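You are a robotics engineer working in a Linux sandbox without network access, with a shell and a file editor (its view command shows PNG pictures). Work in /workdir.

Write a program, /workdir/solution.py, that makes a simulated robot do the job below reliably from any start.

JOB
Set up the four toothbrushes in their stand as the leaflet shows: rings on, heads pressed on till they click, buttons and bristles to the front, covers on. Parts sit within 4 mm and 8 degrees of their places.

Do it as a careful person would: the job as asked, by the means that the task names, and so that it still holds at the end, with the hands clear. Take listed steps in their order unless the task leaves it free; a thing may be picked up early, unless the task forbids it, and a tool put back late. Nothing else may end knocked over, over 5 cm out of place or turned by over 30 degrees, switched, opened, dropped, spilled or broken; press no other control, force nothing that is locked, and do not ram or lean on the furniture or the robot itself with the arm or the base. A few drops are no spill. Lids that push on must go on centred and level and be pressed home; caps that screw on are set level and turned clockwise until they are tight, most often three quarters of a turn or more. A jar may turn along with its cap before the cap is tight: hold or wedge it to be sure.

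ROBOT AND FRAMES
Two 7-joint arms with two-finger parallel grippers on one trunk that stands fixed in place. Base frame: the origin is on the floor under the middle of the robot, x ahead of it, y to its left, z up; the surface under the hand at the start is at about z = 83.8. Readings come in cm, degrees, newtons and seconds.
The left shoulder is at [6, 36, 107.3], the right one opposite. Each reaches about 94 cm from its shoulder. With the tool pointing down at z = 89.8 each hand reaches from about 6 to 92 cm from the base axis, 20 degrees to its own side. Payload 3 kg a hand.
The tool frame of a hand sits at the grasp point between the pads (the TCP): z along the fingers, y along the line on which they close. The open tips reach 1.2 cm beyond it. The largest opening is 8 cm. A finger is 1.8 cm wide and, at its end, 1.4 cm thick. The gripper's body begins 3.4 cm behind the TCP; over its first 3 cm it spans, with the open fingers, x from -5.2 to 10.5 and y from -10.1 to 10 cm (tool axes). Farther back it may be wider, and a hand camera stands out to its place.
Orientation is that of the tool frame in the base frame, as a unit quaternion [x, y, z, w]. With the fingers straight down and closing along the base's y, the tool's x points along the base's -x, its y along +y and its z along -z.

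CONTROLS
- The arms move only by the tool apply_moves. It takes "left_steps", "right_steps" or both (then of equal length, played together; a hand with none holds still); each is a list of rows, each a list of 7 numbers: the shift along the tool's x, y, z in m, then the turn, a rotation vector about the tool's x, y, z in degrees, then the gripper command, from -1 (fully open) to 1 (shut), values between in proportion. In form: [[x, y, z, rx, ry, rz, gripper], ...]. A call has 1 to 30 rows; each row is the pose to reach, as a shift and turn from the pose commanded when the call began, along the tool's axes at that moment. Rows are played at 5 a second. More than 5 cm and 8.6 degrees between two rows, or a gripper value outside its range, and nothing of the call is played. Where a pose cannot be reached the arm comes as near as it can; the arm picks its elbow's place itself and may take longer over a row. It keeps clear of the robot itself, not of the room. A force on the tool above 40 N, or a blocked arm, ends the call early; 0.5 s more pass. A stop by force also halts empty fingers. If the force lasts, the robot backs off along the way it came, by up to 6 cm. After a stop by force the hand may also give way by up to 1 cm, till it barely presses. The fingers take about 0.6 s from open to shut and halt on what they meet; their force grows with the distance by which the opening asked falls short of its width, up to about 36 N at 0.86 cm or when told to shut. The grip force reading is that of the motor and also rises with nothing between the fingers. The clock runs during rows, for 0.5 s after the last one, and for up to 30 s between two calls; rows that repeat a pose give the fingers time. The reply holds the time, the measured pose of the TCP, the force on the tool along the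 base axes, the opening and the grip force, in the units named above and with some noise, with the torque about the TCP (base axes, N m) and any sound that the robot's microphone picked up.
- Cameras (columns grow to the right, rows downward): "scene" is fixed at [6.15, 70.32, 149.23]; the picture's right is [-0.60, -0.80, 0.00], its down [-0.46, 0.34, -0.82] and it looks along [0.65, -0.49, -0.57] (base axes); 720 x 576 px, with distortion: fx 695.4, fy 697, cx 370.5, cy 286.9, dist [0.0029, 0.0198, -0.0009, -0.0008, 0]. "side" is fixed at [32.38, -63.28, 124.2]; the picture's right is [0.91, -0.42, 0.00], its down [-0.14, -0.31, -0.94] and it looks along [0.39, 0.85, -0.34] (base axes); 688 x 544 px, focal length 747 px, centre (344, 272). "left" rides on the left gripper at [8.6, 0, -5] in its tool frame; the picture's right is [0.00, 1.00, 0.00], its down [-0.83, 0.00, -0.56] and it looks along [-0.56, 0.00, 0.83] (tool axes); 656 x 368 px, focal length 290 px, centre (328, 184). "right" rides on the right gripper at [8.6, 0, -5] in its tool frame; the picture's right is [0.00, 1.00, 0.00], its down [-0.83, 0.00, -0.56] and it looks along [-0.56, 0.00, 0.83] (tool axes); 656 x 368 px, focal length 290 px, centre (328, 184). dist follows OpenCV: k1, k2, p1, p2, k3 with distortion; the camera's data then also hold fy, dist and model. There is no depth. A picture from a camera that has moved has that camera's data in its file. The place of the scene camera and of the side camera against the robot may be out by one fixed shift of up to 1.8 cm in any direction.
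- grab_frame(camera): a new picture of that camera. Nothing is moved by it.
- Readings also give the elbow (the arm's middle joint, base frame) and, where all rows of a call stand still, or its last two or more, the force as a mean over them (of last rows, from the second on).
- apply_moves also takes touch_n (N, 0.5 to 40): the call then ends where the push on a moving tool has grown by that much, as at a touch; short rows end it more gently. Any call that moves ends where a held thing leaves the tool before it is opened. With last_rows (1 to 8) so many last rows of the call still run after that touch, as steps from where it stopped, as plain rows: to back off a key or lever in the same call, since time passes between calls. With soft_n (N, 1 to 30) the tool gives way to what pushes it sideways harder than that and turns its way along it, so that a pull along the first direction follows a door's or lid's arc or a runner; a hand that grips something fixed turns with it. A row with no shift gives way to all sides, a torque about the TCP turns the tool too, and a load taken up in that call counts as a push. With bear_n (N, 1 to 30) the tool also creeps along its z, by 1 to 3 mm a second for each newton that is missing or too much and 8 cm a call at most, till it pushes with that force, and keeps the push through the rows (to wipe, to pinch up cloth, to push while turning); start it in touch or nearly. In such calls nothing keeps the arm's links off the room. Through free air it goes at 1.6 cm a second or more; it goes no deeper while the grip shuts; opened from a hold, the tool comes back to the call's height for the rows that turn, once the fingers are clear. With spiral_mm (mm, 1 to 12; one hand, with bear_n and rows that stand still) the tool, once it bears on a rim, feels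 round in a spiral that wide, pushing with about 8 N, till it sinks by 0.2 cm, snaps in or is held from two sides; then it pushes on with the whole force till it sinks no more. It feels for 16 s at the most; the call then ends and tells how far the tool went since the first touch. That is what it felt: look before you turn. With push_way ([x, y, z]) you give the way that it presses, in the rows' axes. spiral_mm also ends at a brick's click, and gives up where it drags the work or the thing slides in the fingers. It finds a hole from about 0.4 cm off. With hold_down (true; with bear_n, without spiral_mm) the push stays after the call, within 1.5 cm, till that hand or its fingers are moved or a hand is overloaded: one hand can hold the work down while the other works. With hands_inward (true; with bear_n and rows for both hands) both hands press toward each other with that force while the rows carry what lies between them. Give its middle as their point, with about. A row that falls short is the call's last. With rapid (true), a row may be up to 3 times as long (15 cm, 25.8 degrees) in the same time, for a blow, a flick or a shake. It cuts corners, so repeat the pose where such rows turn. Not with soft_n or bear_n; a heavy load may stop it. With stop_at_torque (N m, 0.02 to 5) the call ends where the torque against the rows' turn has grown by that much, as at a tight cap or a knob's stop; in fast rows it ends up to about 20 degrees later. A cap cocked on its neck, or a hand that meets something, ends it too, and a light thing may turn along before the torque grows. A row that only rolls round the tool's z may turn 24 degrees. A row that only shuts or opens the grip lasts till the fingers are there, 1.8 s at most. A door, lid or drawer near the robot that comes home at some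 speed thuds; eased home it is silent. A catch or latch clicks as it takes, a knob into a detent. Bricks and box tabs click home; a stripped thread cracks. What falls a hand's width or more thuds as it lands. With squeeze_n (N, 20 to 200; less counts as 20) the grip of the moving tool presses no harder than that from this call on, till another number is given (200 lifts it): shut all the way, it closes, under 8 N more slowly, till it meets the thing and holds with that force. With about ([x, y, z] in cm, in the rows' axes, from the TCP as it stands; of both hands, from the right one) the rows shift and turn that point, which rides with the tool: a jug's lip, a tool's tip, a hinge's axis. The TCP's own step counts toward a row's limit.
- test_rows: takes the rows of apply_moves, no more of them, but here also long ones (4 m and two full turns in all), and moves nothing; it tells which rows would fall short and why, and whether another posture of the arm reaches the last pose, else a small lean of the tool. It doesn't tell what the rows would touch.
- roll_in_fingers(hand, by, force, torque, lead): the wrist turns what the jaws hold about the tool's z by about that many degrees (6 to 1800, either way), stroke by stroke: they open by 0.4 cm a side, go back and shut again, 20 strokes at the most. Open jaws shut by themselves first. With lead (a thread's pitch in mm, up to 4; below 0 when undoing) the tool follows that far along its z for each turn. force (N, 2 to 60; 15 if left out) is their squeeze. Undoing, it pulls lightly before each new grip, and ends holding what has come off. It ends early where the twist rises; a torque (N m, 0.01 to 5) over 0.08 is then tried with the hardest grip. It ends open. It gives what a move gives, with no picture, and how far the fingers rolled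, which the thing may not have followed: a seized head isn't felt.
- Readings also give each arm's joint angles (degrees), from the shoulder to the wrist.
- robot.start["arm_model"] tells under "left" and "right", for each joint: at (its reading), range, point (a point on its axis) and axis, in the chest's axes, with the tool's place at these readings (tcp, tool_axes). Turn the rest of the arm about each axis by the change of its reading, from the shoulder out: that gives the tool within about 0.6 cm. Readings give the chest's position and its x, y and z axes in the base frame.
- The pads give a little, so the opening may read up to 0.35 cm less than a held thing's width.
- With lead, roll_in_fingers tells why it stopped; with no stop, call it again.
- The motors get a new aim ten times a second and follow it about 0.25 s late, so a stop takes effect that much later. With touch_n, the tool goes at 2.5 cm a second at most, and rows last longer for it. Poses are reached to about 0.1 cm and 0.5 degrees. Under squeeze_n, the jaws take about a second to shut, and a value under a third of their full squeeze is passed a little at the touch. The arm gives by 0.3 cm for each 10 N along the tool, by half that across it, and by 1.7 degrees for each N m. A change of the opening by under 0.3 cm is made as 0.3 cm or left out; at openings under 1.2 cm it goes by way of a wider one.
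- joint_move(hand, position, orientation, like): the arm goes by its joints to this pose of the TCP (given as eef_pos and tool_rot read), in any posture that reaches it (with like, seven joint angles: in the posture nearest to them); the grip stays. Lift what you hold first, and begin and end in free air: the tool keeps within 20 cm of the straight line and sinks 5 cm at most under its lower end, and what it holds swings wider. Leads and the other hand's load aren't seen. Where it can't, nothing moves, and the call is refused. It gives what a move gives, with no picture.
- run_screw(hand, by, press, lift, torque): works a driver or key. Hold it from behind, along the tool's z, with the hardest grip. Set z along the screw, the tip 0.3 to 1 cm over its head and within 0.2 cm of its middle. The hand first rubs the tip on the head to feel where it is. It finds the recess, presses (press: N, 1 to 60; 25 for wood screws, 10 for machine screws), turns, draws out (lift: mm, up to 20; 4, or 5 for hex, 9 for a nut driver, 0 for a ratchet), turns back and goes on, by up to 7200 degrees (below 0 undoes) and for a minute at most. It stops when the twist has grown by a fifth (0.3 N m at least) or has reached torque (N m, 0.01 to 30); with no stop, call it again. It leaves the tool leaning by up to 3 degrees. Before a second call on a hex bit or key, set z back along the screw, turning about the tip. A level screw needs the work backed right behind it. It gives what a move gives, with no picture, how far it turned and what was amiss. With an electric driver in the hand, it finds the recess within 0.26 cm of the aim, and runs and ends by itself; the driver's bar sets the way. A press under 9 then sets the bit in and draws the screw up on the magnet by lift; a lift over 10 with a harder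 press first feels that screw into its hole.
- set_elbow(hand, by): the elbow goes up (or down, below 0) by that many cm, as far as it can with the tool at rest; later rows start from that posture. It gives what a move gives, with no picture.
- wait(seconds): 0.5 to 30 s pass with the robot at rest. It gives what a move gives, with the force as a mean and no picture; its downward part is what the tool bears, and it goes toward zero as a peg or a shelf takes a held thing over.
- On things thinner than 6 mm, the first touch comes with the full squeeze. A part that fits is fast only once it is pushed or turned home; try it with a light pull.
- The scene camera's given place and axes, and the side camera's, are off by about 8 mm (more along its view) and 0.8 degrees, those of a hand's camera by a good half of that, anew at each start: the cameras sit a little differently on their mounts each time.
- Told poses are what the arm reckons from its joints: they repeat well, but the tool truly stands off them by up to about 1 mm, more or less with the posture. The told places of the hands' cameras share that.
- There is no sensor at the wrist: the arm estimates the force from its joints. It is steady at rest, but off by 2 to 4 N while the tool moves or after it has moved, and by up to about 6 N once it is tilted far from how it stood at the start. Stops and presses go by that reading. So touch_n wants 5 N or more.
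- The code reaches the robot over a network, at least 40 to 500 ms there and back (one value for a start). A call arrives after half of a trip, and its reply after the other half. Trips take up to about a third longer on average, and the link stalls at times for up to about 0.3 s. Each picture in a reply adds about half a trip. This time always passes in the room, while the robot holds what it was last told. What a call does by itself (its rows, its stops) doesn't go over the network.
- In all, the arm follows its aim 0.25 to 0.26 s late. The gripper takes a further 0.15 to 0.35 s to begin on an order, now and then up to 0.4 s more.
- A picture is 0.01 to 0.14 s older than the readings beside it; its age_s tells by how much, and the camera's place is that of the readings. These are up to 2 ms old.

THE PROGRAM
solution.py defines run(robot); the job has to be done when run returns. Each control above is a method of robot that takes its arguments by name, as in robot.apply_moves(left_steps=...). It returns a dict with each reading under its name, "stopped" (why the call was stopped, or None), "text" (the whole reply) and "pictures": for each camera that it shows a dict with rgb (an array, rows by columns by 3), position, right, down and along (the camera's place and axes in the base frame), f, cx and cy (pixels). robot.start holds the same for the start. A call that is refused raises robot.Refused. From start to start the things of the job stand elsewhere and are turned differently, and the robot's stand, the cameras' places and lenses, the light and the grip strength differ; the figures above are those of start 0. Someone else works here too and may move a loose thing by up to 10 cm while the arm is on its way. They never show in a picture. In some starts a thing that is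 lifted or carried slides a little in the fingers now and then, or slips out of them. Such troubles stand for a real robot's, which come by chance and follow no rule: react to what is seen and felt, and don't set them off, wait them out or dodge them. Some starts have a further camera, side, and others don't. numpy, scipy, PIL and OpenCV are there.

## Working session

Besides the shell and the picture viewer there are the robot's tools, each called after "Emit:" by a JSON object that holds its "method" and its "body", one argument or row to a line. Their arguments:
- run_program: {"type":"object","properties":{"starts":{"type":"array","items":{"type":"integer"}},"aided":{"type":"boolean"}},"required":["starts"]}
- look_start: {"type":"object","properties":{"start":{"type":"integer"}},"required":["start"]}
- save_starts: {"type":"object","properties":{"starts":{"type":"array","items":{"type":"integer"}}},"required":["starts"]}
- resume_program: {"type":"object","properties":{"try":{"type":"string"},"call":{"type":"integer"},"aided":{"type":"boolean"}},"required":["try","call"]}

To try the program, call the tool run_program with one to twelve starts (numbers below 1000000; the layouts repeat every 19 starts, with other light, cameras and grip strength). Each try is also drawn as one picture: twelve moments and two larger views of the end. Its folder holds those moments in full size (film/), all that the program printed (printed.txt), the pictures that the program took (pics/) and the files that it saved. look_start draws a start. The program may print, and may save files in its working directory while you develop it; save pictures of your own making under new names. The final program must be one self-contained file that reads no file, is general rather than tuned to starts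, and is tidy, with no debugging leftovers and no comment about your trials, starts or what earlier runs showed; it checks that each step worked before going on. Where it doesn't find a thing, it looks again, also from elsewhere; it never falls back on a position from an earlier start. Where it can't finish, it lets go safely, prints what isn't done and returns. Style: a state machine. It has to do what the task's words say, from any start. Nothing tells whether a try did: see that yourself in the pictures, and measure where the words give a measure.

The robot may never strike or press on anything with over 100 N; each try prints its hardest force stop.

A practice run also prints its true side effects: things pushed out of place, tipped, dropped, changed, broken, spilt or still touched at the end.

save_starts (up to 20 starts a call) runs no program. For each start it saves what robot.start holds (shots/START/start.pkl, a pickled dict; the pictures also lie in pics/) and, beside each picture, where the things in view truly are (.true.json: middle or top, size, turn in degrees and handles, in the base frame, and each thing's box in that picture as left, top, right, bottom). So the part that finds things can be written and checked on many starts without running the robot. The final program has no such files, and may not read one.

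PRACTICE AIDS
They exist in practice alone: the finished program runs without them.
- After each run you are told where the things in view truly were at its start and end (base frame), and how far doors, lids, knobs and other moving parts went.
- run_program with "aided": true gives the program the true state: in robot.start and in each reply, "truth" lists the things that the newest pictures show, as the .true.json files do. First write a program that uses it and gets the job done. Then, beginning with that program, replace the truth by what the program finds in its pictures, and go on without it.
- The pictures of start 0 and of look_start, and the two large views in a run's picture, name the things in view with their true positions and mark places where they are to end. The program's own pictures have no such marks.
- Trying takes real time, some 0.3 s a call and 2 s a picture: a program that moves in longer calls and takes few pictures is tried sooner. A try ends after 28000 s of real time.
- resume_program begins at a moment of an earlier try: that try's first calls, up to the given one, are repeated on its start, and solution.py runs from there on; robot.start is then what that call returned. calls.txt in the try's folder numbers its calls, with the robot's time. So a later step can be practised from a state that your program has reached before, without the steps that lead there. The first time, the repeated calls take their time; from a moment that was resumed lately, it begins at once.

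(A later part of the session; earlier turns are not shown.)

```bash
cd /workdir && cat src/20_vision.py
```

```text
# --------------------------------------------------------------------------- pictures

# colour: middle hue, hue tolerance, least saturation
HUES = {
    "teal": (174, 24, 0.30), "purple": (277, 24, 0.35), "pink": (334, 16, 0.22),
    "red": (0, 15, 0.48), "orange": (22, 12, 0.52), "yellow": (56, 10, 0.42),
    "green": (122, 28, 0.32), "blue": (213, 20, 0.25), "bristle": (213, 20, 0.45),
    "tray": (40, 9, 0.18),
}


def likeness(colour, rgb):
    """0 to 1: how well balanced pixels (the counter is grey at 0.5) match a colour."""
    hsv = cv2.cvtColor(np.ascontiguousarray(rgb, np.float32).reshape(-1, 1, 3), cv2.COLOR_RGB2HSV)
    hue, saturation, value = np.moveaxis(hsv.reshape(rgb.shape), -1, 0)
    if colour in HUES:
        middle, tolerance, least = HUES[colour]
        if colour == "orange":
            middle = middle + 8 * ramp(value, 0.35, 0.55) * ramp(saturation, 0.35, 0.65)
        if colour in RING_COLOURS:  # glare makes their tops pale
            least = least * (1 - 0.45 * ramp(value, 0.52, 0.64))
        if colour == "yellow":
            tolerance = tolerance + 10 * ramp(saturation, 0.62, 0.78)
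        return (ramp(np.abs(wrap(hue - middle)) / tolerance, 1.0, 0.6)
                * ramp(saturation, 0.8 * least, 1.15 * least) * ramp(value, 0.05, 0.12))
    if colour == "black":
        return ramp(value, 0.26, 0.16)
    if colour == "button":
        return ramp(saturation, 0.34, 0.22) * ramp(value, 0.2, 0.32)
    if colour == "white":
        return ramp(saturation, 0.40, 0.22) * ramp(value, 0.12, 0.25)
    if colour == "counter":
        return ramp(saturation, 0.2, 0.1)
    if colour == "steel":
        return ramp(saturation, 0.5, 0.3)
    return np.ones_like(value)


def blueness(rgb):
    return (rgb[..., 2] - rgb[..., 0]) / (rgb[..., 2] + rgb[..., 0] + 0.05)


def grain(rgb):
    """How speckled a picture is round each pixel. The counter has about 0.025, smooth things 0.005."""
    light = cv2.GaussianBlur(rgb.mean(2), (0, 0), 0.7)
    return cv2.blur(np.abs(light - cv2.GaussianBlur(light, (0, 0), 1.2)), (3, 3)) / (light + 0.05)


class Camera:
    """What is known of a hand's camera: its error on the mount and its colour cast."""

    def __init__(self):
        self.error = np.zeros(6)
        self.gain = np.full(3, 1 / 290.0)


class View:
    """One picture of a hand's camera, with the tool's pose and opening at that moment.

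    `load` is the shape and pose of a held part that is in the way.
    """

    def __init__(self, picture, camera, tool, gap, load=None):
        axes = np.column_stack([picture["right"], picture["down"], picture["along"]])
        self.told = pose(picture["position"], Rotation.from_matrix(axes).as_matrix())
        self.picture = picture
        self.raw = picture["rgb"]
        self.focal = picture["f"]
        self.centre = np.array([picture["cx"], picture["cy"]]) - 0.5
        self.size = np.array(self.raw.shape[1::-1])
        self.camera = camera
        self.tool = tool
        self.gap = round(gap, 1)
        self.load = load
        self.refresh()

    def refresh(self):
        self.place()
        self.rgb = (self.raw * self.camera.gain).astype(np.float32)
        self._maps = {}

    def place(self):
        self.frame = self.told @ pose(self.camera.error[:3], turn(self.camera.error[3:]))
        self.eye = self.frame[:3, 3]

    def project(self, points):
        """Pixels and depths of points."""
        local = (np.asarray(points, float) - self.eye) @ self.frame[:3, :3]
        depth = local[..., 2]
        return local[..., :2] / np.maximum(depth, 0.01)[..., None] * self.focal + self.centre, depth

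    def rays(self, pixels):
        local = np.concatenate([(pixels - self.centre) / self.focal, np.ones(pixels.shape[:-1] + (1,))], -1)
        return local @ self.frame[:3, :3].T / norm(local)[..., None]

    def on_level(self, pixels, z):
        rays = self.rays(pixels)
        return self.eye + rays * ((z - self.eye[2]) / rays[..., 2])[..., None]

    def within(self, pixels, margin=2):
        return ((pixels >= margin) & (pixels < self.size - 1 - margin)).all(-1)

    def outside(self, hulls):
        """Mask of the pixels in which none of these convex bodies shows. Each is given by its corners."""
        mask = np.ones(self.raw.shape[:2], np.uint8)
        for points in hulls:
            pixels, depth = self.project(points)
            if depth.max() > 1:
                cv2.fillConvexPoly(mask, cv2.convexHull(pixels.clip(-4000, 4000).astype(np.int32)), 0)
        return mask

    def free(self):
        """Mask of the pixels that the fingers and their load leave free."""
        if "free" not in self._maps:
            bodies = [apply(self.tool, piece.points) for piece in gripper_shape(self.gap, 0.2).pieces[:6]]
            if self.load:
                bodies += [apply(self.load[1], piece.points * [1.25, 1.25, 1]) for piece in self.load[0].solids]
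            self._maps["free"] = self.outside(bodies)
        return self._maps["free"]

    def colour_map(self, colour):
        if colour not in self._maps:
            self._maps[colour] = likeness(colour, self.rgb)
            if colour == "white":
                self._maps[colour] *= ramp(grain(self.rgb), 0.018, 0.009)
            if colour == "counter":
                self._maps[colour] *= ramp(grain(self.rgb), 0.006, 0.012)
        return self._maps[colour]

    def look_up(self, image, points):
        """Values of `image` where the points show, and whether they are in sight."""
        pixels, depth = self.project(points)
        seen = self.within(pixels) & (depth > 2)
        column, row = np.moveaxis(np.where(seen[..., None], pixels + 0.5, 0).astype(int), -1, 0)
        return image[row, column], seen & (self.free()[row, column] > 0)

    def top_view(self, image, grid, z):
        """`image` redrawn on a level grid at height z, and where that is in sight."""
        points = np.dstack([grid, np.full(grid.shape[:2], z)])
        pixels, depth = self.project(points)
        pixels = pixels.astype(np.float32)
        seen = cv2.remap(self.free(), pixels, None, cv2.INTER_NEAREST) > 0
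        seen &= self.within(pixels) & (depth > 2) & (norm(points - self.eye) < 48)
        return cv2.remap(image, pixels, None, cv2.INTER_LINEAR), seen


STATED_COUNTER_HEIGHT = 83.8
WORK_AREA = ((50.0, 98.0), (-55.0, 85.0))


@functools.cache
def level_grid(step, area=WORK_AREA):
    return np.dstack(np.meshgrid(np.arange(*area[0], step), np.arange(*area[1], step), indexing="ij"))


# --------------------------------------------------------------------------- calibration

def triangulate(views):
    """Points of the room that show alike in two of the views."""
    sift, matcher, found = cv2.SIFT_create(2500), cv2.BFMatcher(), []
    features = [sift.detectAndCompute(cv2.cvtColor(view.raw, cv2.COLOR_RGB2GRAY), view.free()) for view in views]
    for (a, (keys_a, looks_a)), (b, (keys_b, looks_b)) in itertools.combinations(zip(views, features), 2):
        if min(len(keys_a), len(keys_b)) < 10 or not 4 < norm(a.eye - b.eye) < 32:
            continue
        pairs = [best for best, second in matcher.knnMatch(looks_a, looks_b, k=2)
                 if best.distance < 0.75 * second.distance]
        if not pairs:
            continue
        rays_a = a.rays(np.array([keys_a[pair.queryIdx].pt for pair in pairs]))
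        rays_b = b.rays(np.array([keys_b[pair.trainIdx].pt for pair in pairs]))
        across = np.cross(rays_a, rays_b)
        sine = np.maximum(norm(across), 1e-6)
        along = (np.cross(b.eye - a.eye, rays_b) * across).sum(1) / sine ** 2
        miss = np.abs(across @ (b.eye - a.eye)) / sine
        good = (sine > 0.12) & (along > 8) & (along < 60) & (miss < 1.0)
        found.append(a.eye + rays_a[good] * along[good, None])
    return np.vstack(found + [np.zeros((0, 3))])


def counter_matches(views, height, reach):
    """Patches of the counter seen in two views: rows of view, view, pixel, pixel."""
    step, half = 0.08, 14
    grid = level_grid(step)
    textures, sights = [], []
    for view in views:
        texture, seen = view.top_view(view.raw.mean(2, dtype=np.float32), grid, height)
        textures.append(cv2.GaussianBlur(texture, (0, 0), 1) - cv2.GaussianBlur(texture, (0, 0), 5))
        sights.append(cv2.erode(seen.astype(np.uint8), np.ones((2 * half + 1,) * 2)))
    rows, wide = [], half + reach
    for i, j in itertools.combinations(range(len(views)), 2):
        for a, b in np.argwhere((sights[i] & sights[j])[wide:-wide:20, wide:-wide:20]) * 20 + wide:
            patch = textures[i][a - half:a + half + 1, b - half:b + half + 1]
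            if np.median(np.abs(patch)) < 1.5:
                continue
            fits = cv2.matchTemplate(textures[j][a - wide:a + wide + 1, b - wide:b + wide + 1], patch,
                                     cv2.TM_CCOEFF_NORMED)
            r, c = np.unravel_index(fits.argmax(), fits.shape)
            if fits[r, c] < 0.72 or min(r, c) == 0 or max(r, c) == 2 * reach:
                continue
            before, after = fits[[r - 1, r], [c, c - 1]], fits[[r + 1, r], [c, c + 1]]
            bend = before + after - 2 * fits[r, c]
            if bend.max() < -0.03:
                moved = grid[a, b] + step * (np.array([r, c]) - reach + 0.5 * (before - after) / bend)
                rows.append([i, j, *views[i].project([*grid[a, b], height])[0],
                             *views[j].project([*moved, height])[0]])
    return np.array(rows).reshape(-1, 6)


def calibrate(views):
    """Finds the camera's error and colour cast from the counter's grain.

    Returns points on the counter, or None if the views have too little of it in common.
    """
    camera = views[0].camera
    heights = triangulate(views)[:, 2]
    heights = heights[np.abs(heights - views[0].eye[2] + 30) < 20]
    if len(heights) < 20:
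        return None
    crowd = np.abs(heights[:, None] - heights) < 1.0
    state = np.append(camera.error, np.median(heights[crowd[crowd.sum(1).argmax()]]))

    def landings(state):
        camera.error = state[:6]
        first, second = np.zeros((2, len(rows), 3))
        for index, view in enumerate(views):
            view.place()
            first[rows[:, 0] == index] = view.on_level(rows[rows[:, 0] == index, 2:4], state[6])
            second[rows[:, 1] == index] = view.on_level(rows[rows[:, 1] == index, 4:6], state[6])
        return first, second

    def misfit(free, fixed):
        first, second = landings(np.append(free, fixed))
        return np.concatenate([(first - second)[:, :2].ravel(), 0.02 * free[:6]])

    for reach, scale in ((24, 0.1), (8, 0.04), (3, 0.03)):
        rows = counter_matches(views, state[6], reach)
        if len(rows) < 60:
            return None
        state = least_squares(misfit, state, loss="cauchy", f_scale=scale, args=([],)).x
        landings(state)
    if abs(state[6] - STATED_COUNTER_HEIGHT) < 0.4:
        state[6] = STATED_COUNTER_HEIGHT
        state[:6] = least_squares(misfit, state[:6], loss="cauchy", f_scale=0.03, args=(state[6:],)).x
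    first, second = landings(state)
    good = norm(first - second) < 0.08
    if good.sum() < 60:
        return None
    colours = []
    for index, view in enumerate(views):
        column, row = rows[good & (rows[:, 0] == index), 2:4].astype(int).T
        colours.append(cv2.blur(view.raw, (7, 7))[row, column].astype(float))
    colours = np.vstack(colours)
    cast = np.median(colours / colours.mean(1, keepdims=True), axis=0)
    camera.gain = 0.5 / (cast * np.median(colours.mean(1)))
    for view in views:
        view.refresh()
    return first[good]


# --------------------------------------------------------------------------- fitting shapes to pictures

def first_hits(view, pixels, bodies):
    """For each pixel the body and the piece that it shows (-1 for none), and the distance."""
    rays = view.rays(pixels)
    body_hit, piece_hit = np.full((2, len(rays)), -1)
    distance = np.full(len(rays), np.inf)
    for number, (shape, frame) in enumerate(bodies):
        eye, local = apply(inverse(frame), view.eye), rays @ frame[:3, :3]
        for index, piece in enumerate(shape.pieces):
            entry = piece.entry(eye, local) if piece.distance(eye) > 0 else distance
            nearer = entry < distance
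            body_hit[nearer], piece_hit[nearer], distance[nearer] = number, index, entry[nearer]
    return body_hit, piece_hit, distance


def outline(view, shape, frame, others, spacing=2.5):
    """The shape's visible edges: points in its frame, pixels, outward normals, colour on each side."""
    found = []
    for index, piece in enumerate(shape.pieces):
        pixels, depth = view.project(apply(frame, piece.points))
        if depth.min() < 2:
            continue
        corners = cv2.convexHull(pixels.astype(np.float32), returnPoints=False)[:, 0]
        sides = pixels[np.roll(corners, -1)] - pixels[corners]
        lengths = np.maximum(norm(sides), 1e-6)
        ends = np.cumsum(lengths)
        marks = np.arange(spacing / 2, ends[-1], max(spacing, ends[-1] / 200))
        side = np.searchsorted(ends, marks)
        share = (1 - (ends[side] - marks) / lengths[side])[:, None]
        points = piece.points[corners[side]] * (1 - share) + piece.points[np.roll(corners, -1)[side]] * share
        normals = sides[side][:, ::-1] * [1, -1] / lengths[side, None]
        normals *= np.sign(((pixels[corners[side]] - pixels.mean(0)) * normals).sum(1))[:, None]
        found.append(np.column_stack([points, normals, np.full(len(side), index)]))
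    found = np.vstack(found + [np.zeros((0, 6))])
    pixels, _ = view.project(apply(frame, found[:, :3]))
    inside = view.within(pixels, 4)
    found, pixels = found[inside], pixels[inside]
    points, normals, owner = found[:, :3], found[:, 3:5], found[:, 5].astype(int)
    bodies = [(shape, frame), (gripper_shape(view.gap, 0.12), view.tool), *others]
    body, piece, distance = first_hits(view, np.vstack([pixels - 1.2 * normals, pixels + 1.5 * normals]), bodies)
    colours = np.array([piece.colour for piece in shape.pieces] + [""])
    shown = np.where(body == 0, colours[np.where(body == 0, piece, -1)], "")
    count = len(points)
    hidden = (body[count:] > 0) & (distance[count:] < norm(apply(frame, points) - view.eye) - 0.3)
    keep = (shown[:count] == colours[owner]) & (shown[count:] != colours[owner]) & ~hidden
    return points[keep], pixels[keep], normals[keep], colours[owner][keep], shown[count:][keep]


def edge_candidates(view, pixels, normals, inner, outer, reach):
    """The three likeliest edges along each normal: offsets in pixels, and weights."""
    steps = np.arange(-reach - 3, reach + 4)
    tangents = normals[:, ::-1] * [-1, 1]
    line = pixels[:, None] + steps[None, :, None] * normals[:, None]
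    profile = np.mean([cv2.remap(view.rgb, (line + k * tangents[:, None]).astype(np.float32), None,
                                 cv2.INTER_LINEAR, borderMode=cv2.BORDER_REPLICATE) for k in (-1, 0, 1)], axis=0)
    change = profile[:, 2:] - profile[:, :-2]
    light = change.mean(2)
    slope = np.sqrt(light ** 2 + ((change - light[..., None]) ** 2).sum(2))
    left, middle, right = slope[:, 1:-3], slope[:, 2:-2], slope[:, 3:-1]
    within, beyond = profile[:, 1:-5], profile[:, 5:-1]
    weight = np.where((middle >= left) & (middle > right), middle / (middle + 0.08), 0.0)
    for colour, around in set(zip(inner, outer)):
        mine = (inner == colour) & (outer == around)
        if colour == "hole":
            gate = ramp(beyond[mine].mean(2) - within[mine].mean(2), 0.0, 0.08)
        elif colour == "opening":
            gate = likeness(around, beyond[mine]) * ramp(beyond[mine].max(2) - within[mine].max(2), -0.05, 0.1)
        elif colour == "mouth":
            gate = ramp(middle[mine] / (within[mine].mean(2) + beyond[mine].mean(2) + 0.05), 0.04, 0.1)
        elif colour == "blue":
            gate = (ramp(blueness(within[mine]) - blueness(beyond[mine]), 0.02, 0.12)
                    * ramp(blueness(within[mine]), -0.12, 0.0) * ramp(blueness(beyond[mine]), 0.22, 0.1))
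        else:
            gate = likeness(colour, within[mine])
            if colour in HUES or colour == "black":
                gate = gate * (1 - 0.9 * likeness(colour, beyond[mine]))
            elif around in HUES:
                gate = gate * likeness(around, beyond[mine])
        weight[mine] *= gate
    offset = steps[3:-3] + 0.5 * (left - right) / np.minimum(left + right - 2 * middle, -1e-6)
    best = np.argsort(-weight, axis=1)[:, :3]
    weight = np.take_along_axis(weight, best, 1)
    return np.where(weight > 0, np.take_along_axis(offset, best, 1), 0.0), weight


class Fit:
    """A fitted pose. `support` is the share of its edges that the pictures bear out."""

    def __init__(self, frame, borne_out, colours):
        self.frame = frame
        self.borne_out = borne_out
        self.colours = colours
        self.count = len(borne_out)
        self.support = self.support_of(*set(colours) - {"opening", "mouth"})
        self.score = 0.0

    def support_of(self, *colours):
        mine = np.isin(self.colours, colours)
        return float(self.borne_out[mine].mean()) if mine.sum() >= 8 else 0.0


class Doubt:
    """How far off a pose may be: shifts along and turns about the axes of the frame `about`."""

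    def __init__(self, about, shifts, turns):
        self.about = about
        self.sizes = np.array([*shifts, *turns], float)


def fit(shape, guess, views, doubt, others=(), reach=0.35):
    """Moves a shape from `guess` onto its edges in the views.

    `others` are (shape, pose) pairs that may hide it. `reach` is how far edges are sought at first.
    """
    firmness = np.diag(1 / np.append(doubt.sizes, 0.3) ** 2)
    state = np.zeros(7)

    def frame_at(state):
        return doubt.about @ pose(state[:3], turn(state[3:6])) @ inverse(doubt.about) @ guess

    for share in (1.0, 0.5, 0.25, 0.0):
        frame, lines = frame_at(state), []
        for view in views:
            hiding = [*others, view.load] if view.load else others
            points, pixels, normals, inner, outer = outline(view, shape, frame, hiding)
            if not len(points):
                continue
            spots = apply(frame, points)
            depth = view.project(spots)[1]
            width = int(np.clip(share * reach * view.focal / np.median(depth), 2, 30))
            across = np.column_stack([normals, -((pixels - view.centre) * normals).sum(1) / view.focal])
            by_shift = across @ view.frame[:3, :3].T @ doubt.about[:3, :3] * (view.focal / depth)[:, None]
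            by_turn = np.radians(np.cross(apply(inverse(doubt.about), spots) - state[:3], by_shift))
            lines.append((np.column_stack([by_shift, by_turn, np.ones(len(points))]), inner,
                          np.full(len(points), width), *edge_candidates(view, pixels, normals, inner, outer, width)))
        if not lines:
            return Fit(guess, np.zeros(0), np.zeros(0, str))
        slopes, colours, widths, offsets, weights = (np.concatenate(column) for column in zip(*lines))
        origin = np.append(state[:6], 0.0)
        for narrowing in (0.8, 0.55, 0.4, 0.3, 0.3):
            blur = np.maximum(narrowing * widths, 0.6)[:, None]
            miss = offsets - (slopes @ (state - origin))[:, None]
            pull = weights * np.exp(-0.5 * (miss / blur) ** 2)
            total = pull.sum(1)
            trust = total / (total + 0.15)
            target = (pull * offsets).sum(1) / np.maximum(total, 1e-9) + slopes @ origin
            information = slopes.T @ (slopes * trust[:, None]) + firmness
            state = np.linalg.solve(information, slopes.T @ (trust * target))
    borne_out = ((np.abs(miss) < 1.0) & (weights > 0.15)).any(1)
    return Fit(frame_at(state), borne_out, colours)
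```

```bash
cd /workdir && cat src/25_finding.py
```

```text
# --------------------------------------------------------------------------- finding things

def agreement(shape, frames, views):
    """0 to 1 for each of the poses: how well the views show the shape's colours there."""
    turns, places = frames[:, :3, :3].swapaxes(1, 2), frames[:, None, :3, 3]
    scores, weights = [], []
    for colour, (points, normals) in shape.samples.items():
        points, normals = points @ turns + places, normals @ turns
        matched, looked = np.full(len(frames), 1.0), np.full(len(frames), 3.0)
        for view in views:
            image = 1 - view.colour_map(shape.pieces[0].colour) if colour == "opening" else view.colour_map(colour)
            values, seen = view.look_up(image, points)
            sight = view.eye - points
            facing = seen * np.clip(3 * (normals * sight).sum(-1) / norm(sight), 0, 1)
            if colour == "blue":  # a cover is glossy; its sides mirror what is round them
                facing *= ramp(normals[..., 2], 0.3, 0.7)
            matched += (facing * values).sum(1)
            looked += facing.sum(1)
        scores.append(matched / looked)
        weights.append(1.0 if colour in HUES or colour == "black" else 0.3)
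    return np.average(scores, axis=0, weights=weights)


def search(shape, guess, views, doubt):
    """The pose within the doubt round `guess` whose colours agree best, and that agreement."""
    chance = np.random.default_rng(0)
    states = np.zeros((1, 6))
    for share in (1.0, 0.5, 0.25, 0.12):
        states = np.vstack([states, chance.choice(states, 110) + share * doubt.sizes * chance.normal(size=(110, 6))])
        moves = np.tile(np.eye(4), (len(states), 1, 1))
        moves[:, :3, :3], moves[:, :3, 3] = turn(states[:, 3:]), states[:, :3]
        frames = doubt.about @ moves @ inverse(doubt.about) @ guess
        scores = agreement(shape, frames, views)
        best = np.argsort(0.002 * norm(states / doubt.sizes) ** 2 - scores)[:8]
        states = states[best]
    return frames[best[0]], scores[best[0]]


def views_of(point, views, most=4):
    """The nearest views that have the point in sight."""
    showing = [view for view in views if view.within(view.project(point)[0], 12) and view.project(point)[1] > 4]
    return sorted(showing, key=lambda view: norm(view.eye - point))[:most]


def resting(shape, shift, yaw, lift=0.03, lean=0.3):
    """Gives the doubt about a pose of a thing that stands or lies on something."""
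    return lambda frame: Doubt(pose(apply(frame, shape.core)), (shift, shift, lift), (lean, lean, yaw))


def locate(shape, guesses, views, others, doubt_at):
    """The best fit of a shape near one of the guesses; its `score` also weighs the colours.

    `doubt_at` gives the doubt about a guess.
    """
    views = views_of(apply(guesses[0], shape.core), views)
    guesses = [guesses[index] for index in np.argsort(-agreement(shape, np.array(guesses), views))[:12]]
    rough = sorted((search(shape, guess, views, doubt_at(guess)) for guess in guesses), key=lambda found: -found[1])
    best = Fit(guesses[0], np.zeros(0), np.zeros(0, str))
    for frame, agreed in rough:
        if agreed > max(0.4, rough[0][1] - 0.15):
            doubt = doubt_at(frame)
            narrowed = Doubt(doubt.about, np.minimum(doubt.sizes[:3], 0.3), np.minimum(doubt.sizes[3:], 10))
            found = fit(shape, frame, views, narrowed, others)
            found.score = found.borne_out.sum() / max(found.count, 30) * agreement(shape, found.frame[None], views)[0]
            best = max(best, found, key=lambda found: found.score)
    return best


GRID_STEP = 0.25


def level_mean(views, images, z):
    """The mean over the views of what their images show at each cell of the level grid."""
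    tops = [view.top_view(image, level_grid(GRID_STEP), z) for view, image in zip(views, images)]
    return sum(top * seen for top, seen in tops) / (sum(seen.astype(np.float32) for _, seen in tops) + 0.3)


def peaks(votes, count, least, spacing):
    """Places of the level grid with the most votes."""
    grid, votes, found = level_grid(GRID_STEP), votes.copy(), []
    while len(found) < count and votes.max() > least:
        found.append(grid[np.unravel_index(votes.argmax(), votes.shape)])
        votes[norm(grid - found[-1]) < spacing] = 0
    return found


def blurred(image, width):
    return cv2.GaussianBlur(image, (0, 0), width / GRID_STEP)


def colour_votes(views, colour, heights, width):
    images = [view.colour_map(colour) for view in views]
    votes = np.prod([blurred(level_mean(views, images, z), width) for z in heights], axis=0) ** (1 / len(heights))
    return votes - blurred(votes, 3.0)


def round_kernel(width):
    return cv2.getStructuringElement(cv2.MORPH_ELLIPSE, (int(width / GRID_STEP) + 1,) * 2)


def distances(mask):
    """For each cell of the level grid, how far it is inside the mask."""
    return cv2.distanceTransform(mask.astype(np.uint8), cv2.DIST_L2, 5) * GRID_STEP


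def cell_of(points):
    grid = level_grid(GRID_STEP)
    cells = np.round((np.asarray(points)[..., :2] - grid[0, 0]) / GRID_STEP).astype(int)
    return tuple(np.moveaxis(np.clip(cells, 0, np.array(grid.shape[:2]) - 1), -1, 0))


class Ground:
    """The counter: its height, the x of its front edge, where it is bare and where trays lie on it."""

    def __init__(self):
        self.points = np.zeros((0, 3))
        self.height = STATED_COUNTER_HEIGHT
        self.edge = WORK_AREA[0][0]
        self.off_tray = self.bare = np.zeros(level_grid(GRID_STEP).shape[:2])

    def add_points(self, points):
        self.points = np.vstack([self.points, points])
        self.height = float(np.median(self.points[:, 2]))
        self.edge = np.percentile(self.points[:, 0], 1.5) - 0.5

    def map_out(self, views):
        def shown(colour, z):
            share = blurred(level_mean(views, [view.colour_map(colour) for view in views], z), 0.4)
            return (share > 0.45) & (level_grid(GRID_STEP)[..., 0] > self.edge)

        trays = np.zeros(self.bare.shape, np.uint8)
        patches = cv2.morphologyEx(shown("tray", self.height + TRAY_HEIGHT).astype(np.uint8), cv2.MORPH_OPEN, round_kernel(1))
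        patches = cv2.morphologyEx(patches, cv2.MORPH_CLOSE, round_kernel(6))  # over what lies across a tray
        for contour in cv2.findContours(patches, cv2.RETR_EXTERNAL, cv2.CHAIN_APPROX_SIMPLE)[0]:
            if cv2.contourArea(contour) * GRID_STEP ** 2 > 40:
                cv2.fillConvexPoly(trays, np.round(cv2.boxPoints(cv2.minAreaRect(contour))).astype(int), 1)
        self.off_tray = distances(trays == 0)
        self.bare = distances(shown("counter", self.height) & (trays == 0))

    def level(self, points, margin=0.0):
        """The height of the ground at points; that of a tray if one lies within the margin."""
        return self.height + TRAY_HEIGHT * (self.off_tray[cell_of(points)] <= margin)

    def under(self, points, margin):
        """How far the ground lies under the lowest of the points."""
        return (points[:, 2] - self.level(points, margin)).min()


def read_labels(frame, views):
    """For the stand at this pose: how much each label shows each handle's and each ring's colour."""
    patch = box((3.5,), (-1.6, -1.3, 1.3, 1.6), (1.2, 1.8, 2.4))
    dot = box((3.5,), (-0.3, 0, 0.3), (1.5, 1.8, 2.1))
    shown = np.zeros((2, 4, 4))
    for view in views:
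        if apply(inverse(frame), view.eye)[0] > 7:
            for row, (points, colours) in enumerate(((patch, HANDLE_COLOURS), (dot, RING_COLOURS))):
                for (slot, y), (index, colour) in itertools.product(enumerate(HOLE_PLACES), enumerate(colours)):
                    values, seen = view.look_up(view.colour_map(colour), apply(frame, points + [0, y, 0]))
                    shown[row, slot, index] = max(shown[row, slot, index], (values * seen).mean())
    return shown


def label_match(shown):
    return np.mean([table[linear_sum_assignment(-table)] for table in shown])


def find_stand(views, counter, guesses, others):
    """The stand's pose, by its row of holes or else from the guesses; None if it doesn't show."""
    light = level_mean(views, [np.minimum(view.rgb.mean(2), 0.8) for view in views], counter + STAND_HEIGHT)
    around = [np.roll(blurred(light, 0.2), np.round(heading(angle)[:2] * 2.1 / GRID_STEP).astype(int), (0, 1))
              for angle in range(0, 360, 30)]
    holes = np.clip(np.sort(around, axis=0)[2] - blurred(light, 0.6), 0, 0.2)
    yaws = np.arange(0, 180, 2)
    rows = np.array([sum(np.roll(holes, np.round(heading(yaw + 90)[:2] * y / GRID_STEP).astype(int), (0, 1))
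                         for y in HOLE_PLACES) for yaw in yaws])
    for place in peaks(rows.max(0), 3, 0.1, 3.0):
        guesses = [*guesses, upright([*place, counter], yaws[rows.argmax(0)[cell_of(place)]])]
    shape, best, best_score = shape_of("stand", "white"), None, 0.0
    while guesses:
        guess, *guesses = guesses
        near = views_of(guess[:3, 3], views)
        found = fit(shape, guess, near, resting(shape, 0.5, 4)(guess), others(guess), reach=0.6)
        for frame in (found.frame, found.frame @ upright((0, 0, 0), 180)):
            labels = label_match(read_labels(frame, views))
            if found.support > 0.45 and labels > 0.3 and found.support + labels > best_score + 0.01:
                best, best_score = frame, found.support + labels
                guesses += [frame @ pose((0, way * HOLE_PITCH, 0)) for way in (-1, 1)]  # it may be out by a hole
    return best


def find_backdrop(points, counter, behind):
    """The leaflet's plane, as a normal towards the robot and an offset; it lies beyond x = `behind`."""
    points = points[(points[:, 2] > counter + 1.5) & (points[:, 0] > behind)]
    chance, best = np.random.default_rng(0), []
    for _ in range(600 if len(points) > 20 else 0):
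        a, b, c = points[chance.choice(len(points), 3, replace=False)]
        normal = np.cross(b - a, c - a)
        normal = -np.sign(normal[0]) * normal / max(norm(normal), 1e-6)
        near = points[np.abs((points - a) @ normal) < 0.5]
        if normal[0] < -0.6 and 0 < normal[2] < 0.75 and len(near) > len(best):
            best = near
    if len(best) < 20:
        normal = np.array([-0.9, 0.0, 0.436])
        return normal, -normal @ [behind + 5, 0, counter]
    normal = np.linalg.svd(best - best.mean(0), full_matrices=False)[2][2]
    normal *= -np.sign(normal[0])
    return normal, -normal @ best.mean(0)


# kind: heights at which its colour shows when it stands, its width, yaws to try, least score
LOOKS = {
    "handle": ((3.5, 6, 8.5, 11), 0.7, range(0, 360, 45), 0.25),
    "ring": ((0.2,), 0.9, (0,), 0.3),
    "cover": ((2.0,), 0.7, (0, 30, 60), 0.4),
    "head": ((6.2,), 0.4, range(0, 360, 30), 0.35),
}


def turned_round(shape, frame, yaws):
    """The pose turned by each of the angles about the upright line through the shape's core."""
    about = pose(apply(frame, shape.core))
    return [spun(about, yaw) @ inverse(about) @ frame for yaw in yaws]


def standing_fits(kind, colour, count, views, ground, others):
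    heights, width, yaws, least = LOOKS[kind]
    shape, fits = shape_of(kind, colour), []
    votes = colour_votes(views, colour, ground.height + TRAY_HEIGHT + np.array(heights), width)
    for place in peaks(votes, count + 5, 0.06, 2.0):
        guess = pose([*place, ground.level(place)] - shape.core * [1, 1, 0])
        doubt_at = resting(shape, 0.4, 4 if kind == "head" else 15)
        fits.append(locate(shape, turned_round(shape, guess, yaws), views, others, doubt_at))
        if len(distinct(fits, count, least + 0.12, shape, others)) == count:
            break
    return fits


def laid(shape, place, direction, roll, ground):
    """The pose of a part that lies with its core over a place and its top towards a direction."""
    frames = []
    for tilt in range(78, 103):
        frame = upright([*place, 0], direction) @ pose(rotation=turn((0, tilt, 0)) @ turn(UP * roll)) @ pose(-shape.core)
        frames.append(raised(frame, -ground.under(apply(frame, shape.corners), 0)))
    return min(frames, key=lambda frame: apply(frame, (0, 0, shape.middle[2]))[2])


def propped(shape, frames, level):
    """The poses, raised where the shape's core would lie under this level."""
    return [raised(frame, max(0.0, level - apply(frame, shape.core)[2])) for frame in frames]


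def lying_handle_guesses(shape, views, ground):
    """A handle that has fallen over shows as a stripe of its colour."""
    grid = level_grid(GRID_STEP)
    for level in (ground.height + 1.7, ground.height + 3.2):
        votes = np.maximum(colour_votes(views, shape.pieces[0].colour, [level], 0.6), 0)
        for middle in peaks(blurred(votes, 2.0), 3, 0.03, 8.0):
            for _ in range(3):
                near = norm(grid - middle) < 7
                middle = np.average(grid[near], axis=0, weights=votes[near] ** 2 + 1e-9)
            along = np.linalg.eigh(np.cov(grid[near].T, aweights=votes[near] ** 2 + 1e-9))[1][:, 1]
            frames = [laid(shape, middle, bearing(way), roll, ground) for way in (along, -along)
                      for roll in range(0, 360, 90)]
            yield propped(shape, frames, level - 0.8)


def lying_head_guesses(shape, views, ground, others):
    """A head that has fallen over shows as a blue spot that belongs to no other thing."""
    blue = [apply(frame, piece.middle + 1.25 * (piece.points - piece.middle)) for body, frame in others
            for piece in body.pieces if piece.colour in ("bristle", "blue")]
    masks = [view.outside(blue).astype(np.float32) for view in views]
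    spots = [view.colour_map("bristle") * mask for view, mask in zip(views, masks)]
    levels = ground.height + np.arange(0.7, 5, 0.7)
    votes = np.array([blurred(level_mean(views, spots, z) / (level_mean(views, masks, z) + 0.2), 0.3) for z in levels])
    votes[:, level_grid(GRID_STEP)[..., 0] < ground.edge] = 0
    for place in peaks(votes.max(0), 5, 0.15, 2.0):
        frames = [laid(shape, place, direction, roll, ground) for direction in range(0, 360, 15)
                  for roll in range(0, 360, 90)]
        yield propped(shape, frames, levels[votes.argmax(0)[cell_of(place)]] - 0.7)


def find_standing(kind, colour, count, views, ground, others):
    """Poses of up to `count` parts of one kind that stand on the counter or a tray."""
    fits = standing_fits(kind, colour, count, views, ground, others)
    return distinct(fits, count, LOOKS[kind][3], shape_of(kind, colour), others)


def find_lying(kind, colour, count, views, ground, others):
    """Poses of up to `count` handles or heads that have fallen over."""
    shape = shape_of(kind, colour)
    places = (lying_handle_guesses(shape, views, ground) if kind == "handle"
              else lying_head_guesses(shape, views, ground, others))
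    fits = [locate(shape, guesses, views, others, resting(shape, 0.5, 6, lift=0.3, lean=5)) for guesses in places]
    return distinct(fits, count, LOOKS[kind][3], shape, others)


def distinct(fits, count, least, shape, others):
    """Poses of the best fits that lie neither in each other nor in other things."""
    frames = []
    for found in sorted(fits, key=lambda found: -found.score):
        middle = apply(found.frame, shape.middle)[None]
        bodies = [*others, *((shape, frame) for frame in frames)]
        if found.score > least and all(body.distance(apply(inverse(frame), middle)) > 0.3 for body, frame in bodies):
            frames.append(found.frame)
    return frames[:count]
```

```bash
cd /workdir && cat src/30_arm.py src/45_stock.py
```

```text
# --------------------------------------------------------------------------- arms

class Setback(Exception):
    """A step didn't go as planned."""


UPPER_ARM, ELBOW_OFFSET, FOREARM, WRIST_OFFSET, HAND_LENGTH = 32.66, 8.25, 39.28, 8.8, 21.04
LONGEST_STRETCH = 71.5
MIDDLE_ROLL, ROLL_PLAY = -45.0, 152.0


class Posture:
    """How an arm stands, elbow up, with its tool at a pose.

    With a `lean` below 0 the upper arm leans back, and the shoulder may swing round to its stop.
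    With an `excess` above 0 the arm is at or beyond one of its limits.
    """

    def __init__(self, shoulder, tool):
        along = tool[:3, 2]
        self.flange = tool[:3, 3] - HAND_LENGTH * along
        forearm = self.flange - shoulder
        for _ in range(3):
            outward = forearm - (forearm @ along) * along
            outward /= norm(outward)
            self.wrist = self.flange - WRIST_OFFSET * outward
            self.stretch = norm(self.wrist - shoulder)
            line = (self.wrist - shoulder) / self.stretch
            above = UP - line[2] * line
            run = min(UPPER_ARM, (UPPER_ARM ** 2 - FOREARM ** 2 + self.stretch ** 2) / (2 * self.stretch))
            self.elbow = shoulder + run * line + math.sqrt(UPPER_ARM ** 2 - run ** 2) * above / norm(above)
            forearm = (self.wrist - self.elbow) / norm(self.wrist - self.elbow)
        self.across = np.cross(outward, along)
        self.lean = (self.elbow - shoulder) @ heading(bearing(line)) - ELBOW_OFFSET
        roll = np.sign(shoulder[1]) * math.degrees(math.atan2(-outward @ tool[:3, 1], -outward @ tool[:3, 0]))
        self.roll = wrap(roll - MIDDLE_ROLL) + MIDDLE_ROLL
        self.bend = angle_between(forearm, along)
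        self.swivel = angle_between(np.cross(forearm, along), np.cross(forearm, shoulder - self.elbow))
        self.excess = max(self.stretch - LONGEST_STRETCH, 30 - self.stretch, (self.swivel - 135) / 10,
                          max(abs(self.roll - MIDDLE_ROLL) - ROLL_PLAY, 14 - self.bend, self.bend - 148) / 10)
        self.possible = self.excess < 0

    def distance(self, points):
        """Least distance of the points from the forearm and the wrist."""
        least = np.inf
        for start, end in ((self.elbow, self.wrist + 7 * self.across), (self.elbow, self.wrist - 7 * self.across),
                           (self.wrist, self.flange)):
            share = np.clip((points - start) @ (end - start) / norm(end - start) ** 2, 0, 1)
            least = min(least, norm(points - start - share[:, None] * (end - start)).min(initial=np.inf) - 6.0)
        return least


def between(first, second, share):
    swing = turn_vector(second @ inverse(first))
    return pose(first[:3, 3] + share * (second[:3, 3] - first[:3, 3]), turn(share * swing) @ first[:3, :3])


def paced(path, step):
    """Poses a row apart along a path, `step` apart at the most, easing off at both its ends."""
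    ends = np.cumsum([0, *(max(distance / step, angle / 7.5, 0.05) for distance, angle in map(apart, path, path[1:]))])
    shares = np.linspace(0, 1, math.ceil(1.5 * ends[-1]) + 1)[1:]
    marks = np.interp((3 - 2 * shares) * shares ** 2 * ends[-1], ends, range(len(path)))
    legs = np.minimum(marks.astype(int), len(path) - 2)
    return [between(path[leg], path[leg + 1], mark - leg) for leg, mark in zip(legs, marks)]


class Arm:
    """One arm, with its latest readings and its camera."""

    def __init__(self, robot, side, readings):
        self.robot = robot
        self.side = side
        self.readings = readings
        self.sign = 1 if side == "left" else -1
        self.shoulder = np.array(readings["chest position"]) + [6.0, 36.0 * self.sign, 0.0]
        self.camera = Camera()
        self.calibrated = False
        self.first_joints = list(readings[side + "_joint angles"])
        self.grip = 1 - self.gap / 4
        self.load = None
        self.in_hand = None

    @property
    def tool(self):
        rotation = Rotation.from_quat(self.readings[self.side + "_tool_rot"])
        return pose(self.readings[self.side + "_eef_pos"], rotation.as_matrix())

    @property
    def gap(self):
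        return min(8.0, max(0.0, self.readings[self.side + "_finger_gap"]))

    @property
    def span(self):
        """The opening that the fingers have or are about to take."""
        return self.gap if self.load else 4 * (1 - self.grip)

    def rows(self, poses):
        steps = [inverse(self.tool) @ each for each in poses]
        return {self.side + "_steps": [[*map(float, step[:3, 3] / 100), *map(float, turn_vector(step)), self.grip]
                                       for step in steps]}

    def play(self, poses, **options):
        """Plays one row for each pose. Returns why the call stopped early, if it did."""
        reply = self.robot.apply_moves(**self.rows(poses), **options)
        self.readings.update(reply, heard=reply.get("heard", ""))
        if self.load and self.gap < 0.2:
            lost, self.load = self.load, None
            raise Setback(f"the {lost} slipped out of the fingers")
        if self.load and "left the tool" in (reply["stopped"] or ""):
            raise Setback(f"the {self.load} slid in the fingers")
        return reply["stopped"]

    def follow(self, path):
        """Goes through the poses of a path: slowly with a load, else briskly from corner to corner."""
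        if self.load:
            poses = paced([self.tool, *path], 1.1 if self.load.kind == "handle" else 1.8)
        else:
            poses = [each for leg in zip([self.tool, *path], path) for each in paced(leg, 3.5)]
        poses.append(poses[-1])
        for first in range(0, len(poses), 29):
            part = poses[first:first + 29]
            stopped = self.play([between(self.tool, part[0], 0.5), *part] if first else part)
            if stopped or any(np.greater(apart(self.tool, part[-1]), (2, 8))):
                raise Setback(f"the {self.side} arm didn't get through: {stopped or 'it fell short'}")
        if any(np.greater(apart(self.tool, path[-1]), (0.12, 0.8))):
            self.play([path[-1]] * 2)

    def twisted(self):
        """Whether the elbow has wandered far from its usual place."""
        return norm(Posture(self.shoulder, self.tool).elbow - self.readings[self.side + "_elbow"]) > 12

    def untwist(self, goal):
        """Goes through free air to a pose, into the posture that the arm had at first."""
        self.readings.update(self.robot.joint_move(
            hand=self.side, position=goal[:3, 3].tolist(),
            orientation=Rotation.from_matrix(goal[:3, :3]).as_quat().tolist(), like=self.first_joints))

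    def feel_towards(self, goal, force, step=0.35):
        """Goes slowly to a pose. Returns whether it met something on the way."""
        count = int(np.clip(apart(self.tool, goal)[0] / step, 2, 28))
        poses = [between(self.tool, goal, min(1, i / count)) for i in range(1, count + 2)]
        return bool(self.play(poses, touch_n=force))

    def lower_to(self, goal, force, slack):
        """Feels its way down to a pose. Returns whether it got within `slack` of it.

        The force reading is unsteady, so a first stop on the way is tried again a little harder.
        """
        for push in (force, force + 3):
            self.feel_towards(goal, push)
            if self.tool[2, 3] < goal[2, 3] + slack:
                return True
        return False

    def feel_round(self):
        """Bears down on a rim and feels round in a spiral for the way in."""
        self.play([self.tool] * 3, bear_n=10, spiral_mm=5, push_way=[float(share) for share in -self.tool[2, :3]])

    def press_towards(self, goal, force):
        """Presses down towards a pose that lies beyond a stop, then takes the push off. Returns what was heard."""
        stopped = self.feel_towards(goal, force, step=0.15)
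        heard = self.readings["heard"]
        if not stopped:  # the next rows count from the pose that was asked for, not from where the tool got
            self.play([raised(self.tool, self.tool[2, 3] - goal[2, 3] - 0.15)] * 2)
        return heard

    def aim_opening(self, gap):
        """Sets the opening that the fingers take during the next move."""
        self.grip = 1 - gap / 4

    def open_to(self, gap):
        self.aim_opening(gap)
        self.load = None
        self.play([self.tool] * 3)

    def shut(self):
        self.grip = 1.0
        self.play([self.tool] * 3)

    def held_body(self):
        return (self.load.shape, self.tool @ self.in_hand) if self.load else None

    def look(self):
        picture = self.robot.grab_frame(camera=self.side)["pictures"][self.side]
        return View(picture, self.camera, self.tool, self.gap, self.held_body())


# --------------------------------------------------------------------------- keeping track

LEAST_SUPPORT = 0.3


def find_stand_again(room, views):
    """Looks for the stand, which may have been moved with what is in it. Returns whether it shows."""
    guesses, riders = [], []
    if room.stand:
        guesses.append(room.stand.frame)
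        riders = [(part.shape, inverse(room.stand.frame) @ part.frame) for part in room.parts if part.slot is not None]
    feet = [(HOLE_PLACES[part.slot], frame) for part in room.parts if part.kind == "handle" and part.slot is not None
            for frame in find_standing("handle", part.colour, 1, views, room.ground, [])]
    for (y, frame), (other_y, other) in itertools.combinations_with_replacement(feet, 2):
        yaw = yaw_of(frame) if y == other_y else bearing((other - frame)[:3, 3] / (other_y - y)) - 90
        guesses.append(upright([*frame[:2, 3], room.ground.height], yaw) @ pose((0, -y, 0)))
    frame = find_stand(views, room.ground.height, guesses, lambda guess: [(shape, guess @ on) for shape, on in riders])
    if frame is None:
        return False
    if room.stand:
        room.shift_thing(room.stand, frame)
    else:
        room.stand = Thing("stand", "white", upright([*frame[:2, 3], room.ground.height], yaw_of(frame)))
        for kind, names, table in zip(KINDS, (HANDLE_COLOURS, RING_COLOURS), read_labels(frame, views)):
            order = linear_sum_assignment(-table - 0.3 * np.eye(len(SLOTS)))[1]
            room.colours[kind] = tuple(names[index] for index in order)
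    return True


def lacking(room):
    """How many parts of each kind and colour are not accounted for."""
    wanted = collections.Counter((kind, colour) for kind in KINDS for colour in room.colours[kind])
    return wanted - collections.Counter((part.kind, part.colour) for part in room.parts)


def take_stock(room, views):
    """Finds the stand and the loose parts afresh. Returns the names of what doesn't show."""
    room.ground.map_out(views)
    known, at_first = room.loose("cover"), room.stand is None
    room.parts = [part for part in room.parts if part.slot is not None]
    missing = [] if find_stand_again(room, views) else ["stand"]
    for find, kinds in ((find_standing, KINDS), (find_lying, ("handle", "head"))):
        for (kind, colour), count in lacking(room).items():
            if kind in kinds:
                frames = find(kind, colour, count, views, room.ground, room.bodies())
                room.parts += [Thing(kind, colour, frame) for frame in frames]
    for cover in [] if at_first else room.loose("cover"):
        same = next((old for old in known if norm((old.place - cover.place)[:2]) < 0.8), None)
        cover.in_doubt = same is None or same.in_doubt
        if same and fallen(same.frame) and not same.in_doubt:
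            cover.frame = same.frame
    room.note_posts()
    return missing + [str(Thing(kind, colour, None)) for kind, colour in lacking(room).elements()]


def borne_out(found, thing):
    """Whether a fit shows the thing with its own colour. A head that has fallen may hide its bristles."""
    own = found.support - 0.2 if fallen(found.frame) else found.support_of(thing.shape.pieces[0].colour)
    return min(found.support, own) > LEAST_SUPPORT


def yaw_doubt(thing, frame, view, usual):
    """A standing handle's turn shows only from the side that has the button, a ring's not at all."""
    aside = abs(bearing(apply(inverse(frame), view.eye))) > 55 and not fallen(frame)
    return 0.2 if thing.kind == "ring" or thing.kind == "handle" and aside else usual


def sight_loose(room, part, view):
    """The pose of a loose part from close by; None if it isn't there."""
    give = (0.15, 1.5) if fallen(part.frame) else ()
    others, doubt_at = room.neighbours(part), resting(part.shape, 0.5, yaw_doubt(part, part.frame, view, 8), *give)
    found = fit(part.shape, part.frame, [view], doubt_at(part.frame), others, reach=0.5)
    if found.support < (0.55 if part.kind == "handle" else 0.7):
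        yaws = (0,) if fallen(part.frame) or part.kind == "handle" else LOOKS[part.kind][2]
        again = locate(part.shape, turned_round(part.shape, part.frame, yaws), [view], others, doubt_at)
        found = max(found, again, key=lambda each: each.support)
    return found.frame if borne_out(found, part) else None


def sight_cover(room, cover, views):
    """The pose of a cover that may lie on any of its six faces."""
    shape, middle, fits = cover.shape, pose(cover.shape.middle), []
    for rotation in (np.eye(3), turn((180, 0, 0)), *(turn(UP * yaw) @ turn((0, 90, 0)) for yaw in range(0, 360, 90))):
        guess = cover.frame @ middle @ pose(rotation=rotation) @ inverse(middle)
        guess = raised(guess, -room.ground.under(apply(guess, shape.corners), 0))
        found = fit(shape, guess, views, resting(shape, 0.3, 8, 0.1, 1)(guess), room.neighbours(cover))
        found.score = (found.borne_out - np.where(found.colours == "mouth", 0.45, 0.6)).sum()
        fits.append(found)
    return max(fits, key=lambda found: found.score).frame


def sight_fitted(room, thing, view, loose=1.0):
    """The fit of the stand or of a part in it, which is within about `loose` times the usual doubt."""
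    if thing.kind == "stand":
        doubt = resting(thing.shape, 0.3 * loose, 2 * loose, lift=0.08, lean=0.1)
    else:
        yaw = yaw_doubt(thing, thing.frame, view, 5 * loose)
        doubt = resting(thing.shape, 0.25 * loose, yaw, lift=0.08 * loose, lean=0.5 * loose)
    return fit(thing.shape, thing.frame, [view], doubt(thing.frame), room.neighbours(thing), reach=0.45 * loose)


def in_place(room, part, view):
    """Whether a fitted part shows at its seat. A cover speaks for the head that it hides."""
    shown = part.kind == "head" and room.fitted("cover", part.slot) or part
    return borne_out(sight_fitted(room, shown, view, loose=1.4), shown)


def seek_front(part, view):
    """The pose of a part turned to where its button or bristles show best, or else out of sight."""
    frames = np.array([spun(part.frame, angle) for angle in range(0, 360, 4)])
    return frames[agreement(part.shape, frames, [view]).argmax()]


def sight_held(room, arm, view, slid=False):
    """The fit of the part in a hand. If it has `slid`, it may hang far lower and askew."""
    view = View(view.picture, view.camera, view.tool, view.gap)
    shape, frame = arm.held_body()
    about = tool_pose(view.tool[:3, 3], bearing(view.tool[:3, 1]) - 90)
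    flat_sided = arm.load.kind in ("head", "cover") and not slid
    doubt = Doubt(about, (0.06, 0.06, 0.07), (0.8, 1.0, 0.2 if flat_sided else yaw_doubt(arm.load, frame, view, 3)))
    found = fit(shape, frame, [view], doubt, room.bodies(), reach=0.3)
    if slid or found.support < 0.5:
        spare = shape.corners[:, 2].max() - inverse(arm.in_hand)[2, 3] + FINGER_TIP
        guesses = [frame @ pose((0, 0, -drop)) for drop in np.arange(0, spare, 0.5)]
        loosely = Doubt(about, (0.3, 0.06, 0.3), (2.0, 3.0, 4 * doubt.sizes[5]))
        rough = locate(shape, guesses, [view], room.bodies(), lambda guess: loosely)
        again = fit(shape, rough.frame, [view], doubt, room.bodies(), reach=0.3)
        if again.support > found.support + 0.12:
            return again
    return found
```

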